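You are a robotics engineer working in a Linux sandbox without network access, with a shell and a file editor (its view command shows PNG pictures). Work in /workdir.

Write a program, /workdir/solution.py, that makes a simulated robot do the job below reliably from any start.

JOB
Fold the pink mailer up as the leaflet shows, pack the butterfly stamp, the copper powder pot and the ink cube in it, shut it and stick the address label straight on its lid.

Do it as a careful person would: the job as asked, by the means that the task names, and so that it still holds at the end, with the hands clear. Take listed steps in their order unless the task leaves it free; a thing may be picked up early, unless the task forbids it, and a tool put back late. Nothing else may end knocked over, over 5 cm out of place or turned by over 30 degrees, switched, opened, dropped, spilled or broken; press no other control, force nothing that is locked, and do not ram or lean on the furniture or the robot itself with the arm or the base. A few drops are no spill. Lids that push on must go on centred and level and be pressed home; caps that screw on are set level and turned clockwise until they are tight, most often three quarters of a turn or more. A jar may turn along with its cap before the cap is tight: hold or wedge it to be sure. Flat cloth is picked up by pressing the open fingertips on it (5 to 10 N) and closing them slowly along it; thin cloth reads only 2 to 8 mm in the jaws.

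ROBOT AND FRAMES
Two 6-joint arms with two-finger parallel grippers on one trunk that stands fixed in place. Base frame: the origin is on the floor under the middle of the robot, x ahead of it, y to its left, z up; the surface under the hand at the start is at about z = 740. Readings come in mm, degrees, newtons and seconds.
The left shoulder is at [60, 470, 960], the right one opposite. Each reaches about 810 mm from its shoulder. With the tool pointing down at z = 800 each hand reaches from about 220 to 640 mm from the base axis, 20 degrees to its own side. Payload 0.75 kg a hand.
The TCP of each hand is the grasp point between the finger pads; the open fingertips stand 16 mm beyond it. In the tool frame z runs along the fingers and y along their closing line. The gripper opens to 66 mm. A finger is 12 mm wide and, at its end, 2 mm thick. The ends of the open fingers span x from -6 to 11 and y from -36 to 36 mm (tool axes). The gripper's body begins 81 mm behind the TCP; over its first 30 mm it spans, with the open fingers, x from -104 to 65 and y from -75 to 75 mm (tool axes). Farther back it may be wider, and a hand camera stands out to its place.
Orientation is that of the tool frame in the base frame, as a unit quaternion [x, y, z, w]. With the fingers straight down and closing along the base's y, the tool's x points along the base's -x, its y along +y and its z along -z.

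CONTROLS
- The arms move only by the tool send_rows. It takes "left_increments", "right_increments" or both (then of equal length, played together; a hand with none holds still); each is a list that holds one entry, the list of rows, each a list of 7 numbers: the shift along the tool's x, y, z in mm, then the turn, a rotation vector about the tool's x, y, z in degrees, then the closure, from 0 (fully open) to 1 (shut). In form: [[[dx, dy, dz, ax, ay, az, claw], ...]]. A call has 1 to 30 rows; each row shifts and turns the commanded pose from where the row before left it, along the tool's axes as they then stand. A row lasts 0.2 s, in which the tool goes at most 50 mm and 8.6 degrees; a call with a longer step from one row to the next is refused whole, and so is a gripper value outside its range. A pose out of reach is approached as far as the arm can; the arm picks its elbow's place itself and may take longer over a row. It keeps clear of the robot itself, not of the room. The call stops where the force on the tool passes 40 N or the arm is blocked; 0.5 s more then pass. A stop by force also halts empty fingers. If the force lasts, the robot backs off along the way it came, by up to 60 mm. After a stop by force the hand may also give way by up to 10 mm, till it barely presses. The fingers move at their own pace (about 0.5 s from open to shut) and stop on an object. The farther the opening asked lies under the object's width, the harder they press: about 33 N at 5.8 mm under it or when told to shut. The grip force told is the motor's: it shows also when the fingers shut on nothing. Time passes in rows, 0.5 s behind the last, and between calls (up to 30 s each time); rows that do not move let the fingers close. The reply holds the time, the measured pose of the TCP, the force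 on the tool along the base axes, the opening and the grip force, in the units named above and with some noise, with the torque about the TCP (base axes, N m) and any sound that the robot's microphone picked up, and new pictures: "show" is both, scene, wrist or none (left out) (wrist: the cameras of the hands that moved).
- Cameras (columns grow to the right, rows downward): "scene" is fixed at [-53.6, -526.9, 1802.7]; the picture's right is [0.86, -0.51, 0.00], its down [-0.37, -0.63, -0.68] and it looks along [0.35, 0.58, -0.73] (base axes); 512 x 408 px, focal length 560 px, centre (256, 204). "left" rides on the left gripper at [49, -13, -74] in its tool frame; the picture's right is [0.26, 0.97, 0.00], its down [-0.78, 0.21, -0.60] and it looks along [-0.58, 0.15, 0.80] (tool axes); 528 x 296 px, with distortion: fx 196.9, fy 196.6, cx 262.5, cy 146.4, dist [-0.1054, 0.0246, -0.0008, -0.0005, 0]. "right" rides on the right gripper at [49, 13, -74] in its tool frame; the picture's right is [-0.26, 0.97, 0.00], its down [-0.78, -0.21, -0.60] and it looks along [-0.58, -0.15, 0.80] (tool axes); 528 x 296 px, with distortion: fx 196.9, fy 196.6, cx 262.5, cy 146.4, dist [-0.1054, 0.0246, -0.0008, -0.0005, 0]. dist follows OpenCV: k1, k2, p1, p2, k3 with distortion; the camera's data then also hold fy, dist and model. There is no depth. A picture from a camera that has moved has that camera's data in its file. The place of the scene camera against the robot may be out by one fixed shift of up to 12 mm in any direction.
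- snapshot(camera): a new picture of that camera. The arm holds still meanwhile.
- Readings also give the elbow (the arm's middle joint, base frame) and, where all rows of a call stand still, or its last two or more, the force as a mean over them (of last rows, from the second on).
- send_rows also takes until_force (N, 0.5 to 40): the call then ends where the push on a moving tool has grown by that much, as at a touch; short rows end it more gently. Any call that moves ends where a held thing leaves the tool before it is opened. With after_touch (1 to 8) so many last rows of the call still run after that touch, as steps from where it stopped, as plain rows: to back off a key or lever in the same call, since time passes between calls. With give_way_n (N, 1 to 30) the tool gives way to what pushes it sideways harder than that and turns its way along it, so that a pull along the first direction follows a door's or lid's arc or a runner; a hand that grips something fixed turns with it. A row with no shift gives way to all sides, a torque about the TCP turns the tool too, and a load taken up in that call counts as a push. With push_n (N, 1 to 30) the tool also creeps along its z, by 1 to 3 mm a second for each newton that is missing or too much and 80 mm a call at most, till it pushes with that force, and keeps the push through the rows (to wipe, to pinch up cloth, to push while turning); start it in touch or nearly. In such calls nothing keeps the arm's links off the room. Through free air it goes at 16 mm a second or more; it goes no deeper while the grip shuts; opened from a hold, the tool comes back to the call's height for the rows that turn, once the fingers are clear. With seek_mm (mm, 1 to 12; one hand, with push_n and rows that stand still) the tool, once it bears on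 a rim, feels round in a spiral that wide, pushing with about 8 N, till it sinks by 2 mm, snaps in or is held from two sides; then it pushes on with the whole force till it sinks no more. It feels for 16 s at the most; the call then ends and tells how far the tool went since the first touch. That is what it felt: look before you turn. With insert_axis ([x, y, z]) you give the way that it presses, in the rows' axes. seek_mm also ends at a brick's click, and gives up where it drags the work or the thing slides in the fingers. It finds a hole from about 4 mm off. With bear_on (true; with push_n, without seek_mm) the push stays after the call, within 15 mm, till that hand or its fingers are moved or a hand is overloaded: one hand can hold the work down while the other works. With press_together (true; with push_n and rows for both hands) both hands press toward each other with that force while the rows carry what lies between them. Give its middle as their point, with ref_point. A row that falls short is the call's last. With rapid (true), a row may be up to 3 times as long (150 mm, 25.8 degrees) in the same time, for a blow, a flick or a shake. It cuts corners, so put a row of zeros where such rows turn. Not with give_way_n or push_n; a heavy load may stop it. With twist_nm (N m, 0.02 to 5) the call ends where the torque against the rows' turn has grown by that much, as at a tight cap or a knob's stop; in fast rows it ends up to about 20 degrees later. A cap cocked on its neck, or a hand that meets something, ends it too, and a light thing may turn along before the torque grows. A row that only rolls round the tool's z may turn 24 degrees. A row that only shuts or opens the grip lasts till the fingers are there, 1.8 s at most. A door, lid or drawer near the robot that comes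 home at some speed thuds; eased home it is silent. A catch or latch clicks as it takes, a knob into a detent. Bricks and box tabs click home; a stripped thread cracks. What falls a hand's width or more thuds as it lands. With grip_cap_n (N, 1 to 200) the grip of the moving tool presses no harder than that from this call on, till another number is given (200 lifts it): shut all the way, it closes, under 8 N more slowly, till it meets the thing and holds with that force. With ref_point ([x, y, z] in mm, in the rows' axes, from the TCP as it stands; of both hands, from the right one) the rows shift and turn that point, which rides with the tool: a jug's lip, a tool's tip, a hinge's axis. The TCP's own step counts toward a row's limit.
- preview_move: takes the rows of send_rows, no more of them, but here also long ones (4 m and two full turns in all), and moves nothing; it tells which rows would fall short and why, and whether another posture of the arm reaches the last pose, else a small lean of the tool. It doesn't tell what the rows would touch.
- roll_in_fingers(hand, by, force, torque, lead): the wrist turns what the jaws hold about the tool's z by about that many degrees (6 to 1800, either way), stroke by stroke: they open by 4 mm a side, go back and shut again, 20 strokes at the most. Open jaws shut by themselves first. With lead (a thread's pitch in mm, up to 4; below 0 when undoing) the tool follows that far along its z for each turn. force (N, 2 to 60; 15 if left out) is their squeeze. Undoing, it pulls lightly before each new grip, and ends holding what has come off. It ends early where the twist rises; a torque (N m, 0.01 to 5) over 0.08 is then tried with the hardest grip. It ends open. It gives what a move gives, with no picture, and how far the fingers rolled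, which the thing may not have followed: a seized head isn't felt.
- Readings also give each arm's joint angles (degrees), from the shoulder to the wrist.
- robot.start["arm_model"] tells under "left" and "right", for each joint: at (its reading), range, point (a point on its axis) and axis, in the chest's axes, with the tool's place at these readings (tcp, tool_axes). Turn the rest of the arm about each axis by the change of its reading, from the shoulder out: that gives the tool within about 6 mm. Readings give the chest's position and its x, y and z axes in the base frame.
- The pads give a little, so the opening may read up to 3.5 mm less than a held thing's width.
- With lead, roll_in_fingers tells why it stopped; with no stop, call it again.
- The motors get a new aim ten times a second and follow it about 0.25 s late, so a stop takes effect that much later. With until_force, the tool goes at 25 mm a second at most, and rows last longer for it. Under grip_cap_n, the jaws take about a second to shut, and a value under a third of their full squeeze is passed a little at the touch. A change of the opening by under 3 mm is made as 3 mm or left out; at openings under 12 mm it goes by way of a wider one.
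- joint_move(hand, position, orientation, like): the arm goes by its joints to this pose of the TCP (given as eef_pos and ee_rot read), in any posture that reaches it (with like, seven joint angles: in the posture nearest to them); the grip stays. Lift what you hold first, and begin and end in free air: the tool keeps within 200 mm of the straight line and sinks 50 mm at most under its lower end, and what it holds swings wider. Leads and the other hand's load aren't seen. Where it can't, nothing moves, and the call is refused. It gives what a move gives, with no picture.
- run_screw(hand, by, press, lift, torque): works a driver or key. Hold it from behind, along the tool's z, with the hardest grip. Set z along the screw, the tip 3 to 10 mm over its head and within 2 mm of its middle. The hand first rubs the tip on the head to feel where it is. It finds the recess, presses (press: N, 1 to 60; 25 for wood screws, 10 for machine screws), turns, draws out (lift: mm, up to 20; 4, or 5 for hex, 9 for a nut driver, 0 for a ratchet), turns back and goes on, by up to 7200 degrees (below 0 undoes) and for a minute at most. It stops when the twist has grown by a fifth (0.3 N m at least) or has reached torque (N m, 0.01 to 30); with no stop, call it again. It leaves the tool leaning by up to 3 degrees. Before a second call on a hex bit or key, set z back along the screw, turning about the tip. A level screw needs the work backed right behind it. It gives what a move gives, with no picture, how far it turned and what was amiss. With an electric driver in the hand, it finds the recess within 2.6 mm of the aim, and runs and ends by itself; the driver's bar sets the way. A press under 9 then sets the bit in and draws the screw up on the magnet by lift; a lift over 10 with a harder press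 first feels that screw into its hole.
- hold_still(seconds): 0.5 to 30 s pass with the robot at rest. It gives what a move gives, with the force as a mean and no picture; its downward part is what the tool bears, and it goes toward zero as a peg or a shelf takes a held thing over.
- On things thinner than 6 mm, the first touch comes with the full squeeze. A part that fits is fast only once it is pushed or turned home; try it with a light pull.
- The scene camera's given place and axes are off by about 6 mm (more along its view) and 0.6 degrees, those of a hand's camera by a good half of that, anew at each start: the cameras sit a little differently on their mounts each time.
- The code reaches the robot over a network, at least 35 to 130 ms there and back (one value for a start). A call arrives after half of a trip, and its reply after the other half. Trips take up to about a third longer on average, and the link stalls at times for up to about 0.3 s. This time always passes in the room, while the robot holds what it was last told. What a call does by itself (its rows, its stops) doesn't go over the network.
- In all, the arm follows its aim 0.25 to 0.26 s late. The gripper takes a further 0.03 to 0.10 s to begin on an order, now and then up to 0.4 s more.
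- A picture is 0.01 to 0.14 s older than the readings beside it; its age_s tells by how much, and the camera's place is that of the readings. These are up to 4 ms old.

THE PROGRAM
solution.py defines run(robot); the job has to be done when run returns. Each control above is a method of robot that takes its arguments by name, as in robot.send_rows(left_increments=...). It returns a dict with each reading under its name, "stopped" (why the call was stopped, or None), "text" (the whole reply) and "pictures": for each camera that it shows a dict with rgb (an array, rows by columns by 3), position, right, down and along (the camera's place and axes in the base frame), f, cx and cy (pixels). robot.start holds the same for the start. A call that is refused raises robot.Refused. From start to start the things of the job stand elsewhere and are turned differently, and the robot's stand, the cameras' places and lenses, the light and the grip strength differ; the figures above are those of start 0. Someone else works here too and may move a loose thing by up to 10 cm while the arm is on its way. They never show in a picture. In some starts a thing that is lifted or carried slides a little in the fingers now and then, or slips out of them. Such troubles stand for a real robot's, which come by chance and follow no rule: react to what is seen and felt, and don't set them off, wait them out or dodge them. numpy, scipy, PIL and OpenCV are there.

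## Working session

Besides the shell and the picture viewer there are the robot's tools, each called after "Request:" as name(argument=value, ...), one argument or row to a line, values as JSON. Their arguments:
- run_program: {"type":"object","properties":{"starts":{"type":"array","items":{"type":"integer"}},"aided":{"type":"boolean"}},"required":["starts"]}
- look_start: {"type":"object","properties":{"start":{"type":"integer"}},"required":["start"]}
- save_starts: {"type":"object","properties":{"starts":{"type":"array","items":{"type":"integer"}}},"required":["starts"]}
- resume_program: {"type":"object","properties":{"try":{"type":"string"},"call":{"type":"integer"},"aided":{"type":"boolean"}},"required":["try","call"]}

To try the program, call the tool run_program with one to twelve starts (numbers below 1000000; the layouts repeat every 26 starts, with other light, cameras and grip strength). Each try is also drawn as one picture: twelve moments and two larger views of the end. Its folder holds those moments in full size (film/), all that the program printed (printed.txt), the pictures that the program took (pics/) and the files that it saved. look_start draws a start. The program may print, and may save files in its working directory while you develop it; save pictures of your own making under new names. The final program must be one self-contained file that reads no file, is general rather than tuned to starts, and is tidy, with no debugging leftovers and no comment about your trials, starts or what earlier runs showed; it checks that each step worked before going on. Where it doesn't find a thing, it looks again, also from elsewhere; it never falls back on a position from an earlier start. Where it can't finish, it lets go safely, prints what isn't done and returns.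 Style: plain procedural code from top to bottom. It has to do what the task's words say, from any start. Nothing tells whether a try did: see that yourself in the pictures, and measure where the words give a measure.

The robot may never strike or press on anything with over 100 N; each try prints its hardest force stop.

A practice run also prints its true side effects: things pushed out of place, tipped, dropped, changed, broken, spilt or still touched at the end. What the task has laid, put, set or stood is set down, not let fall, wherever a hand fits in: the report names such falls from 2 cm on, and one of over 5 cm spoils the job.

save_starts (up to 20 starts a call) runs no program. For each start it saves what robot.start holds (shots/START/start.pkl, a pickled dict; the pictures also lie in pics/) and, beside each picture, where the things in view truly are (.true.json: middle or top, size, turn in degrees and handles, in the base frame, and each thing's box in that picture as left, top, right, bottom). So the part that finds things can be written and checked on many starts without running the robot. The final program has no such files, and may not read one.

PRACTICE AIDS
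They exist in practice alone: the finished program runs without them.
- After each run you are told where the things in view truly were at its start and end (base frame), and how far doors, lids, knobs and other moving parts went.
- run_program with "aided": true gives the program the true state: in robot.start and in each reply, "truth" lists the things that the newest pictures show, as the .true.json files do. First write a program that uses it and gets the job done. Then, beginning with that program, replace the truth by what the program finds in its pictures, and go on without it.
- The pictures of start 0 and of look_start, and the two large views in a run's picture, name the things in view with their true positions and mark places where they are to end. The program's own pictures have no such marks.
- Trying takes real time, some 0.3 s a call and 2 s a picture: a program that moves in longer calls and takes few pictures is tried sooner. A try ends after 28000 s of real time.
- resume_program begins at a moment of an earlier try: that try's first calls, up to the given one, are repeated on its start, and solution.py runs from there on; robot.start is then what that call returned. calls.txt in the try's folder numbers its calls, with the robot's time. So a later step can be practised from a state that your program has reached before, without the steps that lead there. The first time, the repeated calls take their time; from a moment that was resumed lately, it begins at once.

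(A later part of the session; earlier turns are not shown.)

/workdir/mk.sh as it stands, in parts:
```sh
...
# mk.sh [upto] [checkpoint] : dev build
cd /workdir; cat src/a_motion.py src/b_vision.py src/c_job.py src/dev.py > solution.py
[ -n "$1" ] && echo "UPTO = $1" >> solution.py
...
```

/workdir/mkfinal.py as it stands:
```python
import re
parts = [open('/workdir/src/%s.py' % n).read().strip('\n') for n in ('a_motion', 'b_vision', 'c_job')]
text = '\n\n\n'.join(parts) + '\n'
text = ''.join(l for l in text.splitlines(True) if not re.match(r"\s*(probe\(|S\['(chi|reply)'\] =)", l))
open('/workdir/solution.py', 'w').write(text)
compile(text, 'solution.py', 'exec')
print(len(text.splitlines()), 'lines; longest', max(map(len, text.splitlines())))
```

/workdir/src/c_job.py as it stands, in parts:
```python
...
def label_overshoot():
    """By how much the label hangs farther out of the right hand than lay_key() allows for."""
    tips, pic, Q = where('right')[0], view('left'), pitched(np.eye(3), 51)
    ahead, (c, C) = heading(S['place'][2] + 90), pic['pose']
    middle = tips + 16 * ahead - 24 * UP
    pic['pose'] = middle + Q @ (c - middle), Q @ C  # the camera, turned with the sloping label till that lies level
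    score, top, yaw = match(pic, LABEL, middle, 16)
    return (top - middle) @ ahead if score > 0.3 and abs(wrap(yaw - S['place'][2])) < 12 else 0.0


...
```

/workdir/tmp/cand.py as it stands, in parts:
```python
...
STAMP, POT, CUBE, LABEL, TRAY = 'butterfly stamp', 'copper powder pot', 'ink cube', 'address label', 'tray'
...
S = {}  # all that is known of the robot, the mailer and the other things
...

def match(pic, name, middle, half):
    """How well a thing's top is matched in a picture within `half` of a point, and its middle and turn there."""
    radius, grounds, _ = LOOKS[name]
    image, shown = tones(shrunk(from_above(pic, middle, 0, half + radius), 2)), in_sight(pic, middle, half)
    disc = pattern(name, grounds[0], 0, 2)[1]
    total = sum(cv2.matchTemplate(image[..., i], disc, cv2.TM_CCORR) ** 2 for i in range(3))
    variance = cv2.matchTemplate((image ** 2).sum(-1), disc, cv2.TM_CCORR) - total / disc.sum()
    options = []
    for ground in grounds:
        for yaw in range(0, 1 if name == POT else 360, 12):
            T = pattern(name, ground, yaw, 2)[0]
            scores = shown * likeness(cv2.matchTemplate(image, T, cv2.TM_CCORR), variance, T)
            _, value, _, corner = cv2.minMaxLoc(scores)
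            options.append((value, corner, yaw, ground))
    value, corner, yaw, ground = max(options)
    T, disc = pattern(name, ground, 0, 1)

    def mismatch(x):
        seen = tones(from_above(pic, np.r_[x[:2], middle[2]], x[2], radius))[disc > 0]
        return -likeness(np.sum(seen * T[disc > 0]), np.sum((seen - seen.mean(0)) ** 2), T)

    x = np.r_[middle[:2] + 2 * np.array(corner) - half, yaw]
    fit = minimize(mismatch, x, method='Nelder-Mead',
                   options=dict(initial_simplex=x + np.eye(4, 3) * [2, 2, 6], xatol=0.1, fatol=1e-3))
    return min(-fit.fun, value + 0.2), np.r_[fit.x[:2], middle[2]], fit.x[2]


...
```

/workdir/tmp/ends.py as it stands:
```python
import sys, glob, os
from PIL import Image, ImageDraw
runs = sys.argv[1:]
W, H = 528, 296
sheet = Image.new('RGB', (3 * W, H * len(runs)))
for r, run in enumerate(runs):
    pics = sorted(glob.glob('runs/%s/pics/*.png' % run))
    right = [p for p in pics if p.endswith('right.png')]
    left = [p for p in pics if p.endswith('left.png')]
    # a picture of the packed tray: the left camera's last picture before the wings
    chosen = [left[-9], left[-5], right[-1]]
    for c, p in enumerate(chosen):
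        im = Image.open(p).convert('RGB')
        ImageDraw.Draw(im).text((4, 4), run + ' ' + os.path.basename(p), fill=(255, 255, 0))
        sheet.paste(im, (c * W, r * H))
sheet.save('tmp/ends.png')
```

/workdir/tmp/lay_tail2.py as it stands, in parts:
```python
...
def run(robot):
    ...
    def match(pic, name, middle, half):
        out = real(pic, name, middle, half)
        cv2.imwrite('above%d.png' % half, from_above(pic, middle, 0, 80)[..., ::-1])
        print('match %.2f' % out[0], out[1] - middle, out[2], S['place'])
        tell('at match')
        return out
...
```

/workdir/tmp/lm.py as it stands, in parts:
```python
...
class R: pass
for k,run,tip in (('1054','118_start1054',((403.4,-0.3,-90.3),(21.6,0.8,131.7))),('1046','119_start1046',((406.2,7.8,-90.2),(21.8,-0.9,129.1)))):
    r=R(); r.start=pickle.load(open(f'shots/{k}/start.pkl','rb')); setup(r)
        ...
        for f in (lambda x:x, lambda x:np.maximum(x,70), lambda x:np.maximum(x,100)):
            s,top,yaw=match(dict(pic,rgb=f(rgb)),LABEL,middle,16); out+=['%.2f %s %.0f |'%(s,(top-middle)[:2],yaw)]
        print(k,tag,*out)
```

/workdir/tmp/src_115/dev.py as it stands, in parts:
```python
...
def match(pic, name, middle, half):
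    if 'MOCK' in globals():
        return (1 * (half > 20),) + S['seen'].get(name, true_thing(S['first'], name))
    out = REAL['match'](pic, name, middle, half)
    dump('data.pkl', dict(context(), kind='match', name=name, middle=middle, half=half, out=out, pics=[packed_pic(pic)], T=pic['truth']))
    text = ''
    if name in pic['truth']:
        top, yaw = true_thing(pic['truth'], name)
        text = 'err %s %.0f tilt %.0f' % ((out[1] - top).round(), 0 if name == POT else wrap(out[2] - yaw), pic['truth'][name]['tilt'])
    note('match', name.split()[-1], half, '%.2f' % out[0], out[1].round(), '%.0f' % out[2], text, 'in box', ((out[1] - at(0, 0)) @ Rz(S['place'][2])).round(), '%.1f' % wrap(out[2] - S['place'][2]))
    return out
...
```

Request:
resume_program(
  try="105_start1046",
  call=647,
  aided=true,
)

```text
start 1046: the program ran to its end; ended at 1426 s after 37 calls; force stops 0; side effects: none; picture: runs/121_start1046/film.png
truly, at the start (base frame, mm): pink mailer middle [362.0, -18.0, 741.0], turned -76.0 degrees; butterfly stamp middle [448.0, 296.0, 752.0], turned -160.0 degrees; pink mailer inside top [366.0, -17.0, 743.0], turned -76.0 degrees; copper powder pot middle [429.0, 412.0, 758.0], turned -177.0 degrees; ink cube middle [312.0, 316.0, 750.0], turned -143.0 degrees; address label middle [393.0, -330.0, 815.0], turned -79.0 degrees; pink mailer front wall middle [287.0, -37.0, 741.0], turned to 0.0 degrees (shut 90.0, open 0.0); pink mailer left inner wall middle [319.0, 150.0, 741.0], turned to -0.0 degrees (shut 90.0, open 0.0); pink mailer right front ear middle [314.0, -141.0, 741.0], turned to -0.0 degrees (shut 90.0, open 0.0); pink mailer left back ear middle [410.0, 105.0, 741.0], turned to 0.0 degrees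 (shut 90.0, open 0.0); pink mailer left wall top middle [326.0, 122.0, 741.0], turned to -0.0 degrees (shut 90.0, open 0.0); pink mailer left lid wing middle [489.0, 113.0, 741.0], turned to 0.0 degrees (shut 90.0, open 0.0); pink mailer right outer wall middle [391.0, -130.0, 741.0], turned to -0.0 degrees (shut 90.0, open 0.0); pink mailer left outer wall middle [334.0, 93.0, 741.0], turned to -0.0 degrees (shut 90.0, open 0.0); pink mailer left front ear middle [261.0, 67.0, 741.0], turned to -0.0 degrees (shut 90.0, open 0.0); pink mailer right wall top middle [398.0, -159.0, 741.0], turned to -0.0 degrees (shut 90.0, open 0.0)
truly, at the end (base frame, mm): label feeder middle [432.0, -323.0, 777.0], turned -79.0 degrees; pink mailer left outer wall middle [406.0, 93.0, 768.0], turned to 89.5 degrees (shut 90.0, open 0.0); pink mailer lid middle [407.0, 4.0, 792.0], turned to 91.5 degrees (shut 90.0, open 0.0); pink mailer front wall middle [355.0, 4.0, 768.0], turned to 89.3 degrees (shut 90.0, open 0.0)
truly, parts that move: pink mailer front wall turns from 90 (shut) to 0 (open) degrees: 0 at the start, 0 to 89.3 on the way, 89.3 at the end; pink mailer left inner wall turns from 90 (shut) to 0 (open) degrees: -0 at the start, -0 to 84.3 on the way, 84.3 at the end; pink mailer right front ear turns from 90 (shut) to 0 (open) degrees: -0 at the start, -0 to 89.4 on the way, 89.4 at the end; pink mailer left back ear turns from 90 (shut) to 0 (open) degrees: 0 at the start, 0 to 0 on the way, 0 at the end; pink mailer left wall top turns from 90 (shut) to 0 (open) degrees: -0 at the start, -0 to 94.9 on the way, 94.8 at the end; pink mailer left lid wing turns from 90 (shut) to 0 (open) degrees: 0 at the start, 0 to 93.1 on the way, 93.1 at the end; pink mailer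 right outer wall turns from 90 (shut) to 0 (open) degrees: -0 at the start, -0 to 89.5 on the way, 89.5 at the end; pink mailer left outer wall turns from 90 (shut) to 0 (open) degrees: -0 at the start, -0 to 89.5 on the way, 89.5 at the end
match 0.47 [15.6 -8.9  0. ] 180.93431385582454 [406.3   7.9 -90.1]
at match label [19. 18. 53.] tilt 51 [811.0, 880.0] lid [408.0, 5.0] tip [ 21.4  -1.2 129.7] aim [ 22.3   0.  129.8]
match 0.80 [ 1.  -0.2  0. ] 270.6109789035558 [406.3   7.9 -90.1]
at match label [20.  4.  2.] tilt 3 [792.0, 797.0] lid [407.0, 4.0] tip [ 20.9 -21.6 182.1] aim [ 21.1 -21.3 181.9]
True
```

```bash
cd /workdir && python3 - <<'E'
def edit(p, pairs):
    s=open(p).read()
    for a,b in pairs:
        assert a in s,a
        s=s.replace(a,b)
    open(p,'w').write(s)
edit('src/b_vision.py',[("def match(pic, name, middle, half):","def match(pic, name, middle, half, yaws=range(0, 360, 12)):"),
("for yaw in range(0, 1 if name == POT else 360, 12):","for yaw in yaws[:1] if name == POT else yaws:")])
edit('src/c_job.py',[("score, top, yaw = match(pic, LABEL, middle, 16)","score, top, yaw = match(pic, LABEL, middle, 16, [S['place'][2]])")])
edit('src/dev.py',[("def match(pic, name, middle, half):","def match(pic, name, middle, half, *a):"),("REAL['match'](pic, name, middle, half)","REAL['match'](pic, name, middle, half, *a)")])
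edit('tmp/lay_tail2.py',[("def match(pic, name, middle, half):","def match(pic, name, middle, half, *a):"),("real(pic, name, middle, half)","real(pic, name, middle, half, *a)")])
edit('tmp/lm.py',[("LABEL,middle,16)","LABEL,middle,16,[-90])"),("(21.8,-0.9,129.1)))):","(21.8,-0.9,129.1))),('1046','121_start1046',((406.3,7.9,-90.1),(21.4,-1.2,129.7)))):")])
E
python3 mkfinal.py; cp solution.py tmp/cand.py; python3 tmp/lm.py | cut -d'|' -f1,2;  (cat tmp/cand.py tmp/lay_tail2.py; echo "CK = '$(base64 -w0 tmp/laycks.pkl)'") > solution.py; python3 -m py_compile solution.py
```

```text
2162 lines; longest 120
1054 label 0.46 [-6.9  3. ] -90 | 0.54 [-7.2  2.9] -89 
1054 dim 0.47 [-6.9  2.9] -89 | 0.52 [-6.9  3.7] -89 
1054 bright 0.46 [-6.9  2.9] -89 | 0.52 [-7.1  2.9] -89 
1054 blur 0.48 [-6.5  3.1] -89 | 0.55 [-6.9  3.1] -89 
1054 none 0.23 [-7.   2.7] -90 | 0.28 [-7.3  2.9] -90 
1046 label 0.50 [3.3 1.1] -90 | 0.55 [2.9 1.1] -90 
1046 dim 0.51 [3.2 1.1] -90 | 0.50 [2.4 1.1] -90 
1046 bright 0.51 [3.3 1. ] -90 | 0.55 [3.1 1. ] -90 
1046 blur 0.50 [3.4 1.2] -90 | 0.56 [2.9 1. ] -90 
1046 none 0.30 [2.9 1.3] -89 | 0.31 [3.  1.2] -90 
1046 label 0.50 [3.6 1.3] -90 | 0.55 [3.1 1.1] -90 
1046 dim 0.50 [3.3 1.3] -90 | 0.49 [2.6 0.9] -90 
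1046 bright 0.51 [3.7 1.1] -90 | 0.54 [3.2 1. ] -90 
1046 blur 0.50 [3.7 1.1] -90 | 0.55 [3.  1.1] -90 
1046 none 0.30 [3.2 1.4] -89 | 0.31 [3.3 1.3] -89 
```

Request:
resume_program(
  try="105_start1046",
  call=647,
  aided=true,
)

```text
start 1046: the program ran to its end; ended at 1425 s after 36 calls; force stops 0; side effects: none; picture: runs/122_start1046/film.png
truly, at the start (base frame, mm): pink mailer middle [362.0, -18.0, 741.0], turned -76.0 degrees; butterfly stamp middle [448.0, 296.0, 752.0], turned -160.0 degrees; pink mailer inside top [366.0, -17.0, 743.0], turned -76.0 degrees; copper powder pot middle [429.0, 412.0, 758.0], turned -177.0 degrees; ink cube middle [312.0, 316.0, 750.0], turned -143.0 degrees; address label middle [393.0, -330.0, 815.0], turned -79.0 degrees; pink mailer front wall middle [287.0, -37.0, 741.0], turned to 0.0 degrees (shut 90.0, open 0.0); pink mailer left inner wall middle [319.0, 150.0, 741.0], turned to -0.0 degrees (shut 90.0, open 0.0); pink mailer right front ear middle [314.0, -141.0, 741.0], turned to -0.0 degrees (shut 90.0, open 0.0); pink mailer left back ear middle [410.0, 105.0, 741.0], turned to 0.0 degrees (shut 90.0, open 0.0); pink mailer left wall top middle [326.0, 122.0, 741.0], turned to -0.0 degrees (shut 90.0, open 0.0); pink mailer left lid wing middle [489.0, 113.0, 741.0], turned to 0.0 degrees (shut 90.0, open 0.0); pink mailer right outer wall middle [391.0, -130.0, 741.0], turned to -0.0 degrees (shut 90.0, open 0.0); pink mailer left outer wall middle [334.0, 93.0, 741.0], turned to -0.0 degrees (shut 90.0, open 0.0); pink mailer left front ear middle [261.0, 67.0, 741.0], turned to -0.0 degrees (shut 90.0, open 0.0); pink mailer right wall top middle [398.0, -159.0, 741.0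], turned to -0.0 degrees (shut 90.0, open 0.0)
truly, at the end (base frame, mm): label feeder middle [432.0, -323.0, 777.0], turned -79.0 degrees; pink mailer left outer wall middle [405.0, 93.0, 768.0], turned to 89.5 degrees (shut 90.0, open 0.0); pink mailer lid middle [406.0, 4.0, 792.0], turned to 91.5 degrees (shut 90.0, open 0.0); pink mailer front wall middle [354.0, 4.0, 768.0], turned to 89.3 degrees (shut 90.0, open 0.0)
truly, parts that move: pink mailer front wall turns from 90 (shut) to 0 (open) degrees: 0 at the start, 0 to 89.3 on the way, 89.3 at the end; pink mailer left inner wall turns from 90 (shut) to 0 (open) degrees: -0 at the start, -0 to 84.3 on the way, 84.3 at the end; pink mailer right front ear turns from 90 (shut) to 0 (open) degrees: -0 at the start, -0 to -0 on the way, -0 at the end; pink mailer left back ear turns from 90 (shut) to 0 (open) degrees: 0 at the start, 0 to 0 on the way, 0 at the end; pink mailer left wall top turns from 90 (shut) to 0 (open) degrees: -0 at the start, -0 to 94.9 on the way, 94.9 at the end; pink mailer left lid wing turns from 90 (shut) to 0 (open) degrees: 0 at the start, 0 to 93.1 on the way, 93.1 at the end; pink mailer right outer wall turns from 90 (shut) to 0 (open) degrees: -0 at the start, -0 to 89.5 on the way, 89.5 at the end; pink mailer left outer wall turns from 90 (shut) to 0 (open) degrees: -0 at the start, -0 to 89.5 on the way, 89.5 at the end
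match 0.50 [ 4.4 -0.   0. ] -90.5298712335114 [406.    7.9 -90.1]
at match label [21. 21. 53.] tilt 51 [811.0, 879.0] lid [408.0, 5.0] tip [ 22.6   1.3 130. ] aim [ 21.8   0.1 130. ]
match 0.80 [-4.4 -0.6  0. ] 270.3642014617912 [406.    7.9 -90.1]
at match label [20. -1.  2.] tilt 3 [792.0, 796.0] lid [406.0, 4.0] tip [ 20.5 -19.6 183.5] aim [ 20.8 -19.7 183. ]
True
```

```bash
cd /workdir && python3 mkfinal.py && python3 tmp/lint.py | grep -v "unused local" | head -4; cp solution.py tmp/solution_123.py; rm -rf tmp/src_123; cp -r src tmp/src_123; diff tmp/solution_112.py solution.py
```

```text
2162 lines; longest 120
undefined []
unused ['panel_edge', 'panel_masks', 'run']
dups []
keys ['carrying', 'clicked', 'creases', 'ear', 'far', 'fold', 'goals', 'heel', 'latched', 'left', 'near', 'packed', 'place', 'robot', 'seen']
558c558
<     """A new, white-balanced picture of a hand's camera, with the arm's joint angles and the camera's seat."""
---
>     """A new, white-balanced picture of a hand's camera, with the joint angles and the camera's seat and pose."""
564c564
<     return pic
---
>     return dict(pic, pose=camera(pic))
661,662c661,662
<     return {k: dict(pic, k=k, pose=camera(pic), rays=shrunk(D, k), weight=shrunk(weight, k),
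<                     card=shrunk(card * weight, k)) for k in (1, 2, 4)}
---
>     return {k: dict(pic, k=k, rays=shrunk(D, k), weight=shrunk(weight, k), card=shrunk(card * weight, k))
>             for k in (1, 2, 4)}
805c805
<     (c, C), edge = camera(pic), rays(pic, pink_edge(pic['rgb'], S[pic['hand']]['pink']))
---
>     (c, C), edge = pic['pose'], rays(pic, pink_edge(pic['rgb'], S[pic['hand']]['pink']))
909c909
<     c, C = camera(pic)
---
>     c, C = pic['pose']
922c922
<     c, C = camera(pic)
---
>     c, C = pic['pose']
928c928
< def match(pic, name, middle, half):
---
> def match(pic, name, middle, half, yaws=range(0, 360, 12)):
937c937
<         for yaw in range(0, 1 if name == POT else 360, 12):
---
>         for yaw in yaws[:1] if name == POT else yaws:
1092c1092
<     p = at(LABEL_U, 46.5 - radius * cos(angle) - back, 55.5 + radius * sin(angle))
---
>     p = at(LABEL_U, 45.5 - radius * cos(angle) - back, 55.5 + radius * sin(angle))
2081a2082,2091
> def label_overshoot():
>     """By how much the label hangs farther out of the right hand than lay_key() allows for."""
>     tips, pic, Q = where('right')[0], view('left'), pitched(np.eye(3), 51)
>     ahead, (c, C) = heading(S['place'][2] + 90), pic['pose']
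>     middle = tips + 16 * ahead - 24 * UP
>     pic['pose'] = middle + Q @ (c - middle), Q @ C  # the camera, turned with the sloping label till that lies level
>     score, top, yaw = match(pic, LABEL, middle, 16, [S['place'][2]])
>     return (top - middle) @ ahead if score > 0.3 and abs(wrap(yaw - S['place'][2])) < 12 else 0.0
> 
> 
2085c2095,2101
<     R = sideways(o, 30)
---
>     for height in (160, 230, 160, 200):  # the lid is little longer than the label, so one camera measures both
>         before = at(0, 0)
>         travel(o, in_reach(o, key(at(-50, 30, height), sideways(o, 52, -16, 180), 66)))
>         if locate([o]) and np.linalg.norm(at(0, 0) - before) < 15:
>             break
>     else:
>         return False
2087,2088c2103,2105
<     settle(h, over(lay_key(52, 74), 122))
<     glide(h, [lay_key(a, r) for a, r in ((52, 74), (48, 73.8), (40, 73.5), (30, 73), (20, 72.5), (12, 72), (6, 72))], 3)
---
>     R, back = sideways(o, 30), label_overshoot()
>     settle(h, over(lay_key(52, 74, 0, back), 122))
>     glide(h, [lay_key(a, np.interp(a, (12, 52), (72, 74)), 0, back) for a in (52, 48, 40, 30, 20, 12, 6)], 3)
2091c2108
<     glide(h, [lay_key(6, 72, 16), lay_key(4, 72, 16, 12), lay_key(6, 72, 16, 24)], 2)
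---
>     glide(h, [lay_key(a, 72, 16, back + out) for a, out in ((6, 0), (4, 12), (6, 24))], 2)
```

Request:
run_program(
  starts=[1067,1068,1069,1070,1073,1092],
)

```text
start 1067: the program ran to its end; ended at 1489 s after 675 calls; force stops 0; side effects: none; picture: runs/123_start1067/film.png
truly, at the start (base frame, mm): pink mailer middle [357.0, -11.0, 741.0], turned -63.0 degrees; butterfly stamp middle [574.0, 283.0, 752.0], turned 64.0 degrees; pink mailer inside top [360.0, -9.0, 743.0], turned -63.0 degrees; copper powder pot middle [419.0, 319.0, 758.0], turned -157.0 degrees; ink cube middle [307.0, 289.0, 750.0], turned 61.0 degrees; address label middle [432.0, -408.0, 815.0], turned -91.0 degrees; pink mailer right front ear middle [337.0, -141.0, 741.0], turned to -0.0 degrees (shut 90.0, open 0.0); pink mailer right outer wall middle [408.0, -114.0, 741.0], turned to -0.0 degrees (shut 90.0, open 0.0); pink mailer front wall middle [287.0, -46.0, 741.0], turned to 0.0 degrees (shut 90.0, open 0.0); pink mailer right wall top middle [422.0, -140.0, 741.0], turned to -0.0 degrees (shut 90.0, open 0.0); pink mailer right inner wall middle [435.0, -166.0, 741.0], turned to -0.0 degrees (shut 90.0, open 0.0); pink mailer left inner wall middle [278.0, 144.0, 741.0], turned to -0.0 degrees (shut 90.0, open 0.0); pink mailer left wall top middle [291.0, 118.0, 741.0], turned to -0.0 degrees (shut 90.0, open 0.0); pink mailer left outer wall middle [305.0, 92.0, 741.0], turned to -0.0 degrees (shut 90.0, open 0.0); pink mailer left back ear middle [377.0, 119.0, 741.0], turned to 0.0 degrees (shut 90.0, open 0.0); pink mailer right back ear middle [473.0, -72.0, 741.0], turned to 0.0 degrees (shut 90.0, open 0.0)
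truly, at the end (base frame, mm): pink mailer middle [406.0, -3.0, 742.0], turned -92.0 degrees; address label middle [403.0, -26.0, 794.0], turned -93.0 degrees; label feeder middle [470.0, -409.0, 777.0], turned -91.0 degrees; pink mailer right wall top middle [403.0, -88.0, 794.0], turned to 92.7 degrees (shut 90.0, open 0.0); pink mailer left wall top middle [409.0, 82.0, 794.0], turned to 94.9 degrees (shut 90.0, open 0.0); pink mailer right outer wall middle [403.0, -92.0, 768.0], turned to 89.5 degrees (shut 90.0, open 0.0); pink mailer left outer wall middle [409.0, 85.0, 768.0], turned to 89.5 degrees (shut 90.0, open 0.0); pink mailer left inner wall middle [409.0, 78.0, 768.0], turned to 84.3 degrees (shut 90.0, open 0.0); pink mailer left lid wing middle [409.0, 73.0, 773.0], turned to 92.5 degrees (shut 90.0, open 0.0); pink mailer lid middle [406.0, -3.0, 792.0], turned to 91.5 degrees (shut 90.0, open 0.0); pink mailer front wall middle [354.0, -1.0, 768.0], turned to 89.3 degrees (shut 90.0, open 0.0)
truly, parts that move: pink mailer right front ear turns from 90 (shut) to 0 (open) degrees: -0 at the start, -61.1 to 172 on the way, 89.4 at the end; pink mailer right outer wall turns from 90 (shut) to 0 (open) degrees: -0 at the start, -0 to 90.5 on the way, 89.5 at the end; pink mailer front wall turns from 90 (shut) to 0 (open) degrees: 0 at the start, 0 to 156.2 on the way, 89.3 at the end; pink mailer right wall top turns from 90 (shut) to 0 (open) degrees: -0 at the start, -0 to 99.5 on the way, 92.7 at the end; pink mailer right inner wall turns from 90 (shut) to 0 (open) degrees: -0 at the start, -0 to 107 on the way, 86.5 at the end; pink mailer left inner wall turns from 90 (shut) to 0 (open) degrees: -0 at the start, -0 to 105.5 on the way,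 84.3 at the end; pink mailer left wall top turns from 90 (shut) to 0 (open) degrees: -0 at the start, -0 to 99.2 on the way, 94.9 at the end; pink mailer left outer wall turns from 90 (shut) to 0 (open) degrees: -0 at the start, -0 to 90.5 on the way, 89.5 at the end

start 1068: the program ran to its end; ended at 1451 s after 663 calls; force stops 0; side effects: none; picture: runs/123_start1068/film.png
truly, at the start (base frame, mm): pink mailer middle [355.0, 160.0, 741.0], turned -115.0 degrees; butterfly stamp middle [561.0, 366.0, 752.0], turned -155.0 degrees; pink mailer inside top [358.0, 158.0, 743.0], turned -115.0 degrees; copper powder pot middle [362.0, 469.0, 758.0], turned 43.0 degrees; ink cube middle [326.0, 382.0, 750.0], turned 35.0 degrees; address label middle [344.0, -286.0, 815.0], turned -90.0 degrees; pink mailer right wall top middle [293.0, 29.0, 741.0], turned to -0.0 degrees (shut 90.0, open 0.0); pink mailer right inner wall middle [281.0, 2.0, 741.0], turned to -0.0 degrees (shut 90.0, open 0.0); pink mailer right outer wall middle [306.0, 56.0, 741.0], turned to -0.0 degrees (shut 90.0, open 0.0); pink mailer right front ear middle [240.0, 95.0, 741.0], turned to -0.0 degrees (shut 90.0, open 0.0); pink mailer right back ear middle [378.0, 30.0, 741.0], turned to 0.0 degrees (shut 90.0, open 0.0); pink mailer front wall middle [284.0, 193.0, 741.0], turned to 0.0 degrees (shut 90.0, open 0.0); pink mailer right lid wing middle [454.0, 7.0, 741.0], turned to 0.0 degrees (shut 90.0, open 0.0); pink mailer back wall middle [425.0, 127.0, 741.0], turned to -0.0 degrees (shut 90.0, open 0.0); pink mailer left inner wall middle [428.0, 317.0, 741.0], turned to -0.0 degrees (shut 90.0, open 0.0); pink mailer lid middle [494.0, 94.0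, 741.0], turned to -0.0 degrees (shut 90.0, open 0.0)
truly, at the end (base frame, mm): pink mailer middle [405.0, 1.0, 742.0], turned -89.0 degrees; address label middle [404.0, -19.0, 794.0], turned -89.0 degrees; label feeder middle [382.0, -286.0, 777.0], turned -90.0 degrees; pink mailer left wall top middle [404.0, 86.0, 794.0], turned to 94.9 degrees (shut 90.0, open 0.0); pink mailer right wall top middle [407.0, -84.0, 794.0], turned to 93.0 degrees (shut 90.0, open 0.0); pink mailer left outer wall middle [404.0, 89.0, 768.0], turned to 89.5 degrees (shut 90.0, open 0.0); pink mailer left inner wall middle [404.0, 82.0, 768.0], turned to 84.3 degrees (shut 90.0, open 0.0); pink mailer right outer wall middle [407.0, -88.0, 768.0], turned to 89.5 degrees (shut 90.0, open 0.0); pink mailer left lid wing middle [405.0, 77.0, 773.0], turned to 93.0 degrees (shut 90.0, open 0.0); pink mailer right inner wall middle [406.0, -81.0, 768.0], turned to 86.2 degrees (shut 90.0, open 0.0); pink mailer lid middle [406.0, 1.0, 792.0], turned to 91.5 degrees (shut 90.0, open 0.0); pink mailer front wall middle [354.0, 0.0, 768.0], turned to 89.3 degrees (shut 90.0, open 0.0)
truly, parts that move: pink mailer right wall top turns from 90 (shut) to 0 (open) degrees: -0 at the start, -0 to 98.8 on the way, 93 at the end; pink mailer right inner wall turns from 90 (shut) to 0 (open) degrees: -0 at the start, -0 to 106.7 on the way, 86.2 at the end; pink mailer right outer wall turns from 90 (shut) to 0 (open) degrees: -0 at the start, -0 to 90.5 on the way, 89.5 at the end; pink mailer right front ear turns from 90 (shut) to 0 (open) degrees: -0 at the start, -68.2 to 163.9 on the way, 89.4 at the end; pink mailer right back ear turns from 90 (shut) to 0 (open) degrees: 0 at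 the start, 0 to 172 on the way, 89.4 at the end; pink mailer front wall turns from 90 (shut) to 0 (open) degrees: 0 at the start, 0 to 157.7 on the way, 89.3 at the end; pink mailer right lid wing turns from 90 (shut) to 0 (open) degrees: 0 at the start, 0 to 172 on the way, 92.3 at the end; pink mailer back wall turns from 90 (shut) to 0 (open) degrees: -0 at the start, -0 to 91.3 on the way, 91.2 at the end

start 1069: the program ran to its end; ended at 1384 s after 632 calls; force stops 0; side effects: none; picture: runs/123_start1069/film.png
truly, at the start (base frame, mm): pink mailer middle [334.0, 90.0, 741.0], turned -117.0 degrees; butterfly stamp middle [308.0, 332.0, 752.0], turned 8.0 degrees; pink mailer inside top [338.0, 88.0, 743.0], turned -117.0 degrees; copper powder pot middle [473.0, 387.0, 758.0], turned -101.0 degrees; ink cube middle [511.0, 316.0, 750.0], turned -158.0 degrees; address label middle [561.0, -262.0, 815.0], turned -81.0 degrees; pink mailer right back ear middle [354.0, -40.0, 741.0], turned to 0.0 degrees (shut 90.0, open 0.0); pink mailer right outer wall middle [282.0, -12.0, 741.0], turned to -0.0 degrees (shut 90.0, open 0.0); pink mailer right lid wing middle [429.0, -66.0, 741.0], turned to 0.0 degrees (shut 90.0, open 0.0); pink mailer right wall top middle [268.0, -39.0, 741.0], turned to -0.0 degrees (shut 90.0, open 0.0); pink mailer left inner wall middle [413.0, 245.0, 741.0], turned to -0.0 degrees (shut 90.0, open 0.0); pink mailer right inner wall middle [255.0, -65.0, 741.0], turned to -0.0 degrees (shut 90.0, open 0.0); pink mailer back wall middle [404.0, 55.0, 741.0], turned to -0.0 degrees (shut 90.0, open 0.0); pink mailer left wall top middle [400.0, 219.0, 741.0], turned to -0.0 degrees (shut 90.0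, open 0.0); pink mailer lid middle [472.0, 20.0, 741.0], turned to -0.0 degrees (shut 90.0, open 0.0); pink mailer right front ear middle [217.0, 30.0, 741.0], turned to -0.0 degrees (shut 90.0, open 0.0)
truly, at the end (base frame, mm): pink mailer middle [417.0, -1.0, 741.0], turned -88.0 degrees; address label middle [417.0, -21.0, 794.0], turned -88.0 degrees; pink mailer left wall top middle [414.0, 84.0, 794.0], turned to 94.8 degrees (shut 90.0, open 0.0); pink mailer right wall top middle [420.0, -86.0, 794.0], turned to 93.2 degrees (shut 90.0, open 0.0); label feeder middle [598.0, -257.0, 777.0], turned -81.0 degrees; pink mailer left outer wall middle [414.0, 88.0, 768.0], turned to 89.5 degrees (shut 90.0, open 0.0); pink mailer right outer wall middle [420.0, -89.0, 768.0], turned to 89.5 degrees (shut 90.0, open 0.0); pink mailer left inner wall middle [414.0, 81.0, 768.0], turned to 84.4 degrees (shut 90.0, open 0.0); pink mailer right inner wall middle [420.0, -82.0, 768.0], turned to 86.0 degrees (shut 90.0, open 0.0); pink mailer left lid wing middle [415.0, 75.0, 773.0], turned to 93.4 degrees (shut 90.0, open 0.0); pink mailer front wall middle [365.0, -2.0, 768.0], turned to 89.3 degrees (shut 90.0, open 0.0); pink mailer lid middle [418.0, -1.0, 792.0], turned to 91.5 degrees (shut 90.0, open 0.0)
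truly, parts that move: pink mailer right back ear turns from 90 (shut) to 0 (open) degrees: 0 at the start, 0 to 172 on the way, 89.4 at the end; pink mailer right outer wall turns from 90 (shut) to 0 (open) degrees: -0 at the start, -0 to 90.5 on the way, 89.5 at the end; pink mailer right lid wing turns from 90 (shut) to 0 (open) degrees: 0 at the start, 0 to 172 on the way, 101.1 at the end; pink mailer right wall top turns from 90 (shut) to 0 (open) degrees: -0 at the start, -0 to 98.7 on the way, 93.2 at the end; pink mailer left inner wall turns from 90 (shut) to 0 (open) degrees: -0 at the start, -0 to 106.6 on the way, 84.4 at the end; pink mailer right inner wall turns from 90 (shut) to 0 (open) degrees: -0 at the start, -0 to 105.1 on the way, 86 at the end; pink mailer back wall turns from 90 (shut) to 0 (open) degrees: -0 at the start, -0 to 91.3 on the way, 91.2 at the end; pink mailer left wall top turns from 90 (shut) to 0 (open) degrees: -0 at the start, -0 to 99.4 on the way, 94.8 at the end

start 1070: the program ran to its end; ended at 1406 s after 665 calls; force stops 0; side effects: none; picture: runs/123_start1070/film.png
truly, at the start (base frame, mm): pink mailer middle [389.0, 38.0, 741.0], turned -69.0 degrees; butterfly stamp middle [601.0, 391.0, 752.0], turned 26.0 degrees; pink mailer inside top [393.0, 40.0, 743.0], turned -69.0 degrees; copper powder pot middle [349.0, 332.0, 758.0], turned -75.0 degrees; ink cube middle [505.0, 496.0, 750.0], turned 10.0 degrees; address label middle [425.0, -275.0, 815.0], turned -61.0 degrees; pink mailer front wall middle [317.0, 11.0, 741.0], turned to 0.0 degrees (shut 90.0, open 0.0); pink mailer right front ear middle [356.0, -89.0, 741.0], turned to -0.0 degrees (shut 90.0, open 0.0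); pink mailer left front ear middle [280.0, 111.0, 741.0], turned to -0.0 degrees (shut 90.0, open 0.0); pink mailer left inner wall middle [327.0, 201.0, 741.0], turned to -0.0 degrees (shut 90.0, open 0.0); pink mailer right outer wall middle [430.0, -69.0, 741.0], turned to -0.0 degrees (shut 90.0, open 0.0); pink mailer left wall top middle [338.0, 174.0, 741.0], turned to -0.0 degrees (shut 90.0, open 0.0); pink mailer left outer wall middle [348.0, 146.0, 741.0], turned to -0.0 degrees (shut 90.0, open 0.0); pink mailer right wall top middle [441.0, -97.0, 741.0], turned to -0.0 degrees (shut 90.0, open 0.0); pink mailer left back ear middle [423.0, 166.0, 741.0], turned to 0.0 degrees (shut 90.0, open 0.0); pink mailer back wall middle [462.0, 66.0, 741.0], turned to -0.0 degrees (shut 90.0, open 0.0)
truly, at the end (base frame, mm): pink mailer middle [397.0, 14.0, 741.0], turned -90.0 degrees; address label middle [396.0, -8.0, 794.0], turned -91.0 degrees; label feeder middle [458.0, -257.0, 777.0], turned -61.0 degrees; pink mailer left wall top middle [397.0, 99.0, 794.0], turned to 94.2 degrees (shut 90.0, open 0.0); pink mailer left outer wall middle [397.0, 103.0, 768.0], turned to 89.5 degrees (shut 90.0, open 0.0); pink mailer right wall top middle [398.0, -71.0, 795.0], turned to 87.7 degrees (shut 90.0, open 0.0); pink mailer left inner wall middle [397.0, 95.0, 768.0], turned to 85.0 degrees (shut 90.0, open 0.0); pink mailer left lid wing middle [398.0, 90.0, 773.0], turned to 93.3 degrees (shut 90.0, open 0.0); pink mailer right outer wall middle [398.0, -75.0, 768.0], turned to 89.5 degrees (shut 90.0, open 0.0); pink mailer right inner wall middle [398.0, -67.0, 769.0], turned to 91.5 degrees (shut 90.0, open 0.0); pink mailer lid middle [398.0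, 14.0, 792.0], turned to 91.5 degrees (shut 90.0, open 0.0); pink mailer front wall middle [346.0, 14.0, 768.0], turned to 89.3 degrees (shut 90.0, open 0.0)
truly, parts that move: pink mailer front wall turns from 90 (shut) to 0 (open) degrees: 0 at the start, 0 to 159.8 on the way, 89.3 at the end; pink mailer right front ear turns from 90 (shut) to 0 (open) degrees: -0 at the start, -73.6 to 172 on the way, 89.4 at the end; pink mailer left front ear turns from 90 (shut) to 0 (open) degrees: -0 at the start, -73.6 to 169.3 on the way, 89.4 at the end; pink mailer left inner wall turns from 90 (shut) to 0 (open) degrees: -0 at the start, -0.1 to 107 on the way, 85 at the end; pink mailer right outer wall turns from 90 (shut) to 0 (open) degrees: -0 at the start, -0 to 90.5 on the way, 89.5 at the end; pink mailer left wall top turns from 90 (shut) to 0 (open) degrees: -0 at the start, -0 to 99.3 on the way, 94.2 at the end; pink mailer left outer wall turns from 90 (shut) to 0 (open) degrees: -0 at the start, -0 to 90.5 on the way, 89.5 at the end; pink mailer right wall top turns from 90 (shut) to 0 (open) degrees: -0 at the start, -0 to 99.1 on the way, 87.7 at the end

start 1073: the program ran to its end; ended at 1546 s after 692 calls; force stops 0; side effects: none; picture: runs/123_start1073/film.png
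truly, at the start (base frame, mm): pink mailer middle [360.0, 17.0, 741.0], turned 120.0 degrees; butterfly stamp middle [434.0, 386.0, 752.0], turned -65.0 degrees; pink mailer inside top [356.0, 15.0, 743.0], turned 120.0 degrees; copper powder pot middle [304.0, 289.0, 758.0], turned 84.0 degrees; ink cube middle [406.0, 283.0, 750.0], turned 16.0 degrees; address label middle [497.0, -285.0, 815.0], turned -89.0 degrees; pink mailer back wall middle [292.0, -22.0, 741.0], turned to -0.0 degrees (shut 90.0, open 0.0); pink mailer lid middle [225.0, -60.0, 741.0], turned to -0.0 degrees (shut 90.0, open 0.0); pink mailer left back ear middle [346.0, -115.0, 741.0], turned to 0.0 degrees (shut 90.0, open 0.0); pink mailer right back ear middle [240.0, 72.0, 741.0], turned to 0.0 degrees (shut 90.0, open 0.0); pink mailer left lid wing middle [272.0, -144.0, 741.0], turned to 0.0 degrees (shut 90.0, open 0.0); pink mailer right front ear middle [373.0, 148.0, 741.0], turned to -0.0 degrees (shut 90.0, open 0.0); pink mailer right lid wing middle [177.0, 24.0, 741.0], turned to 0.0 degrees (shut 90.0, open 0.0); pink mailer left outer wall middle [416.0, -83.0, 741.0], turned to -0.0 degrees (shut 90.0, open 0.0); pink mailer right outer wall middle [303.0, 117.0, 741.0], turned to -0.0 degrees (shut 90.0, open 0.0); pink mailer tuck flap middle [162.0, -96.0, 741.0], turned to -0.0 degrees (shut 90.0, open 0.0)
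truly, at the end (base frame, mm): pink mailer middle [411.0, 9.0, 741.0], turned -92.0 degrees; address label middle [410.0, -9.0, 794.0], turned -93.0 degrees; label feeder middle [536.0, -285.0, 777.0], turned -89.0 degrees; pink mailer left wall top middle [414.0, 94.0, 794.0], turned to 94.8 degrees (shut 90.0, open 0.0); pink mailer left outer wall middle [414.0, 97.0, 768.0], turned to 89.5 degrees (shut 90.0, open 0.0); pink mailer right wall top middle [409.0, -77.0, 795.0], turned to 84.5 degrees (shut 90.0, open 0.0); pink mailer left inner wall middle [414.0, 90.0, 768.0], turned to 84.4 degrees (shut 90.0, open 0.0); pink mailer left lid wing middle [414.0, 84.0, 773.0], turned to 93.4 degrees (shut 90.0, open 0.0); pink mailer right outer wall middle [408.0, -80.0, 768.0], turned to 89.5 degrees (shut 90.0, open 0.0); pink mailer right inner wall middle [409.0, -73.0, 769.0], turned to 94.7 degrees (shut 90.0, open 0.0); pink mailer front wall middle [359.0, 10.0, 768.0], turned to 89.3 degrees (shut 90.0, open 0.0); pink mailer lid middle [412.0, 9.0, 792.0], turned to 91.5 degrees (shut 90.0, open 0.0)
truly, parts that move: pink mailer back wall turns from 90 (shut) to 0 (open) degrees: -0 at the start, -0 to 91.2 on the way, 91.1 at the end; pink mailer lid turns from 90 (shut) to 0 (open) degrees: -0 at the start, -0.4 to 91.5 on the way, 91.5 at the end; pink mailer left back ear turns from 90 (shut) to 0 (open) degrees: 0 at the start, 0 to 172 on the way, 89.4 at the end; pink mailer right back ear turns from 90 (shut) to 0 (open) degrees: 0 at the start, -0.1 to 172 on the way, 89.4 at the end; pink mailer left lid wing turns from 90 (shut) to 0 (open) degrees: 0 at the start, 0 to 172 on the way, 93.4 at the end; pink mailer right front ear turns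 from 90 (shut) to 0 (open) degrees: -0 at the start, -59.3 to 171.2 on the way, 89.4 at the end; pink mailer right lid wing turns from 90 (shut) to 0 (open) degrees: 0 at the start, 0 to 172 on the way, 93.8 at the end; pink mailer left outer wall turns from 90 (shut) to 0 (open) degrees: -0 at the start, -0 to 90.5 on the way, 89.5 at the end

start 1092: the program ran to its end; ended at 1391 s after 644 calls; force stops 0; side effects: none; picture: runs/123_start1092/film.png
truly, at the start (base frame, mm): pink mailer middle [328.0, 163.0, 741.0], turned -86.0 degrees; butterfly stamp middle [546.0, 392.0, 752.0], turned 32.0 degrees; pink mailer inside top [332.0, 163.0, 743.0], turned -86.0 degrees; copper powder pot middle [277.0, 418.0, 758.0], turned -10.0 degrees; ink cube middle [353.0, 412.0, 750.0], turned 131.0 degrees; address label middle [466.0, -140.0, 815.0], turned -53.0 degrees; pink mailer right front ear middle [259.0, 51.0, 741.0], turned to -0.0 degrees (shut 90.0, open 0.0); pink mailer right wall top middle [338.0, 18.0, 741.0], turned to -0.0 degrees (shut 90.0, open 0.0); pink mailer right outer wall middle [336.0, 48.0, 741.0], turned to -0.0 degrees (shut 90.0, open 0.0); pink mailer right inner wall middle [340.0, -11.0, 741.0], turned to -0.0 degrees (shut 90.0, open 0.0); pink mailer right back ear middle [412.0, 61.0, 741.0], turned to 0.0 degrees (shut 90.0, open 0.0); pink mailer front wall middle [251.0, 157.0, 741.0], turned to 0.0 degrees (shut 90.0, open 0.0); pink mailer back wall middle [406.0, 168.0, 741.0], turned to -0.0 degrees (shut 90.0, open 0.0); pink mailer right lid wing middle [490.0, 78.0, 741.0], turned to 0.0 degrees (shut 90.0, open 0.0); label feeder middle [496.0, -116.0, 777.0], turned -53.0 degrees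; pink mailer left front ear middle [244.0, 265.0, 741.0], turned to -0.0 degrees (shut 90.0, open 0.0)
truly, at the end (base frame, mm): pink mailer middle [390.0, 44.0, 741.0], turned -91.0 degrees; address label middle [388.0, 25.0, 794.0], turned -92.0 degrees; pink mailer left wall top middle [392.0, 130.0, 794.0], turned to 94.8 degrees (shut 90.0, open 0.0); pink mailer left outer wall middle [392.0, 133.0, 768.0], turned to 89.5 degrees (shut 90.0, open 0.0); pink mailer left inner wall middle [392.0, 126.0, 768.0], turned to 84.4 degrees (shut 90.0, open 0.0); pink mailer left lid wing middle [392.0, 120.0, 773.0], turned to 93.0 degrees (shut 90.0, open 0.0); label feeder middle [496.0, -117.0, 777.0], turned -53.0 degrees; pink mailer lid middle [390.0, 44.0, 792.0], turned to 91.5 degrees (shut 90.0, open 0.0); pink mailer front wall middle [338.0, 46.0, 768.0], turned to 89.3 degrees (shut 90.0, open 0.0); pink mailer right wall top middle [388.0, -41.0, 794.0], turned to 93.4 degrees (shut 90.0, open 0.0); pink mailer right outer wall middle [388.0, -44.0, 768.0], turned to 89.5 degrees (shut 90.0, open 0.0); pink mailer back wall middle [441.0, 43.0, 768.0], turned to 91.2 degrees (shut 90.0, open 0.0)
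truly, parts that move: pink mailer right front ear turns from 90 (shut) to 0 (open) degrees: -0 at the start, -70.9 to 172 on the way, 89.4 at the end; pink mailer right wall top turns from 90 (shut) to 0 (open) degrees: -0 at the start, -0 to 99.2 on the way, 93.4 at the end; pink mailer right outer wall turns from 90 (shut) to 0 (open) degrees: -0 at the start, -0 to 90.6 on the way, 89.5 at the end; pink mailer right inner wall turns from 90 (shut) to 0 (open) degrees: -0 at the start, -0 to 106.5 on the way, 85.9 at the end; pink mailer right back ear turns from 90 (shut) to 0 (open) degrees: 0 at the start, 0 to 172 on the way, 89.4 at the end; pink mailer front wall turns from 90 (shut) to 0 (open) degrees: 0 at the start, 0 to 159.1 on the way, 89.3 at the end; pink mailer back wall turns from 90 (shut) to 0 (open) degrees: -0 at the start, -0 to 91.4 on the way, 91.2 at the end; pink mailer right lid wing turns from 90 (shut) to 0 (open) degrees: 0 at the start, 0 to 172 on the way, 93.5 at the end
```

```bash
cd /workdir && cmp solution.py tmp/solution_123.py && cmp solution.py runs/123_start1067/solution.py && echo same; cat runs/123_*/printed.txt; sed -i 's/chosen = \[left\[-9\], left\[-5\], right\[-1\]\]/chosen = [left[-7], left[-1], right[-1]]/' tmp/ends.py; python3 tmp/ends.py 123_start1067 123_start1068 123_start1069 123_start1070 123_start1073 123_start1092
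```

```text
same
```

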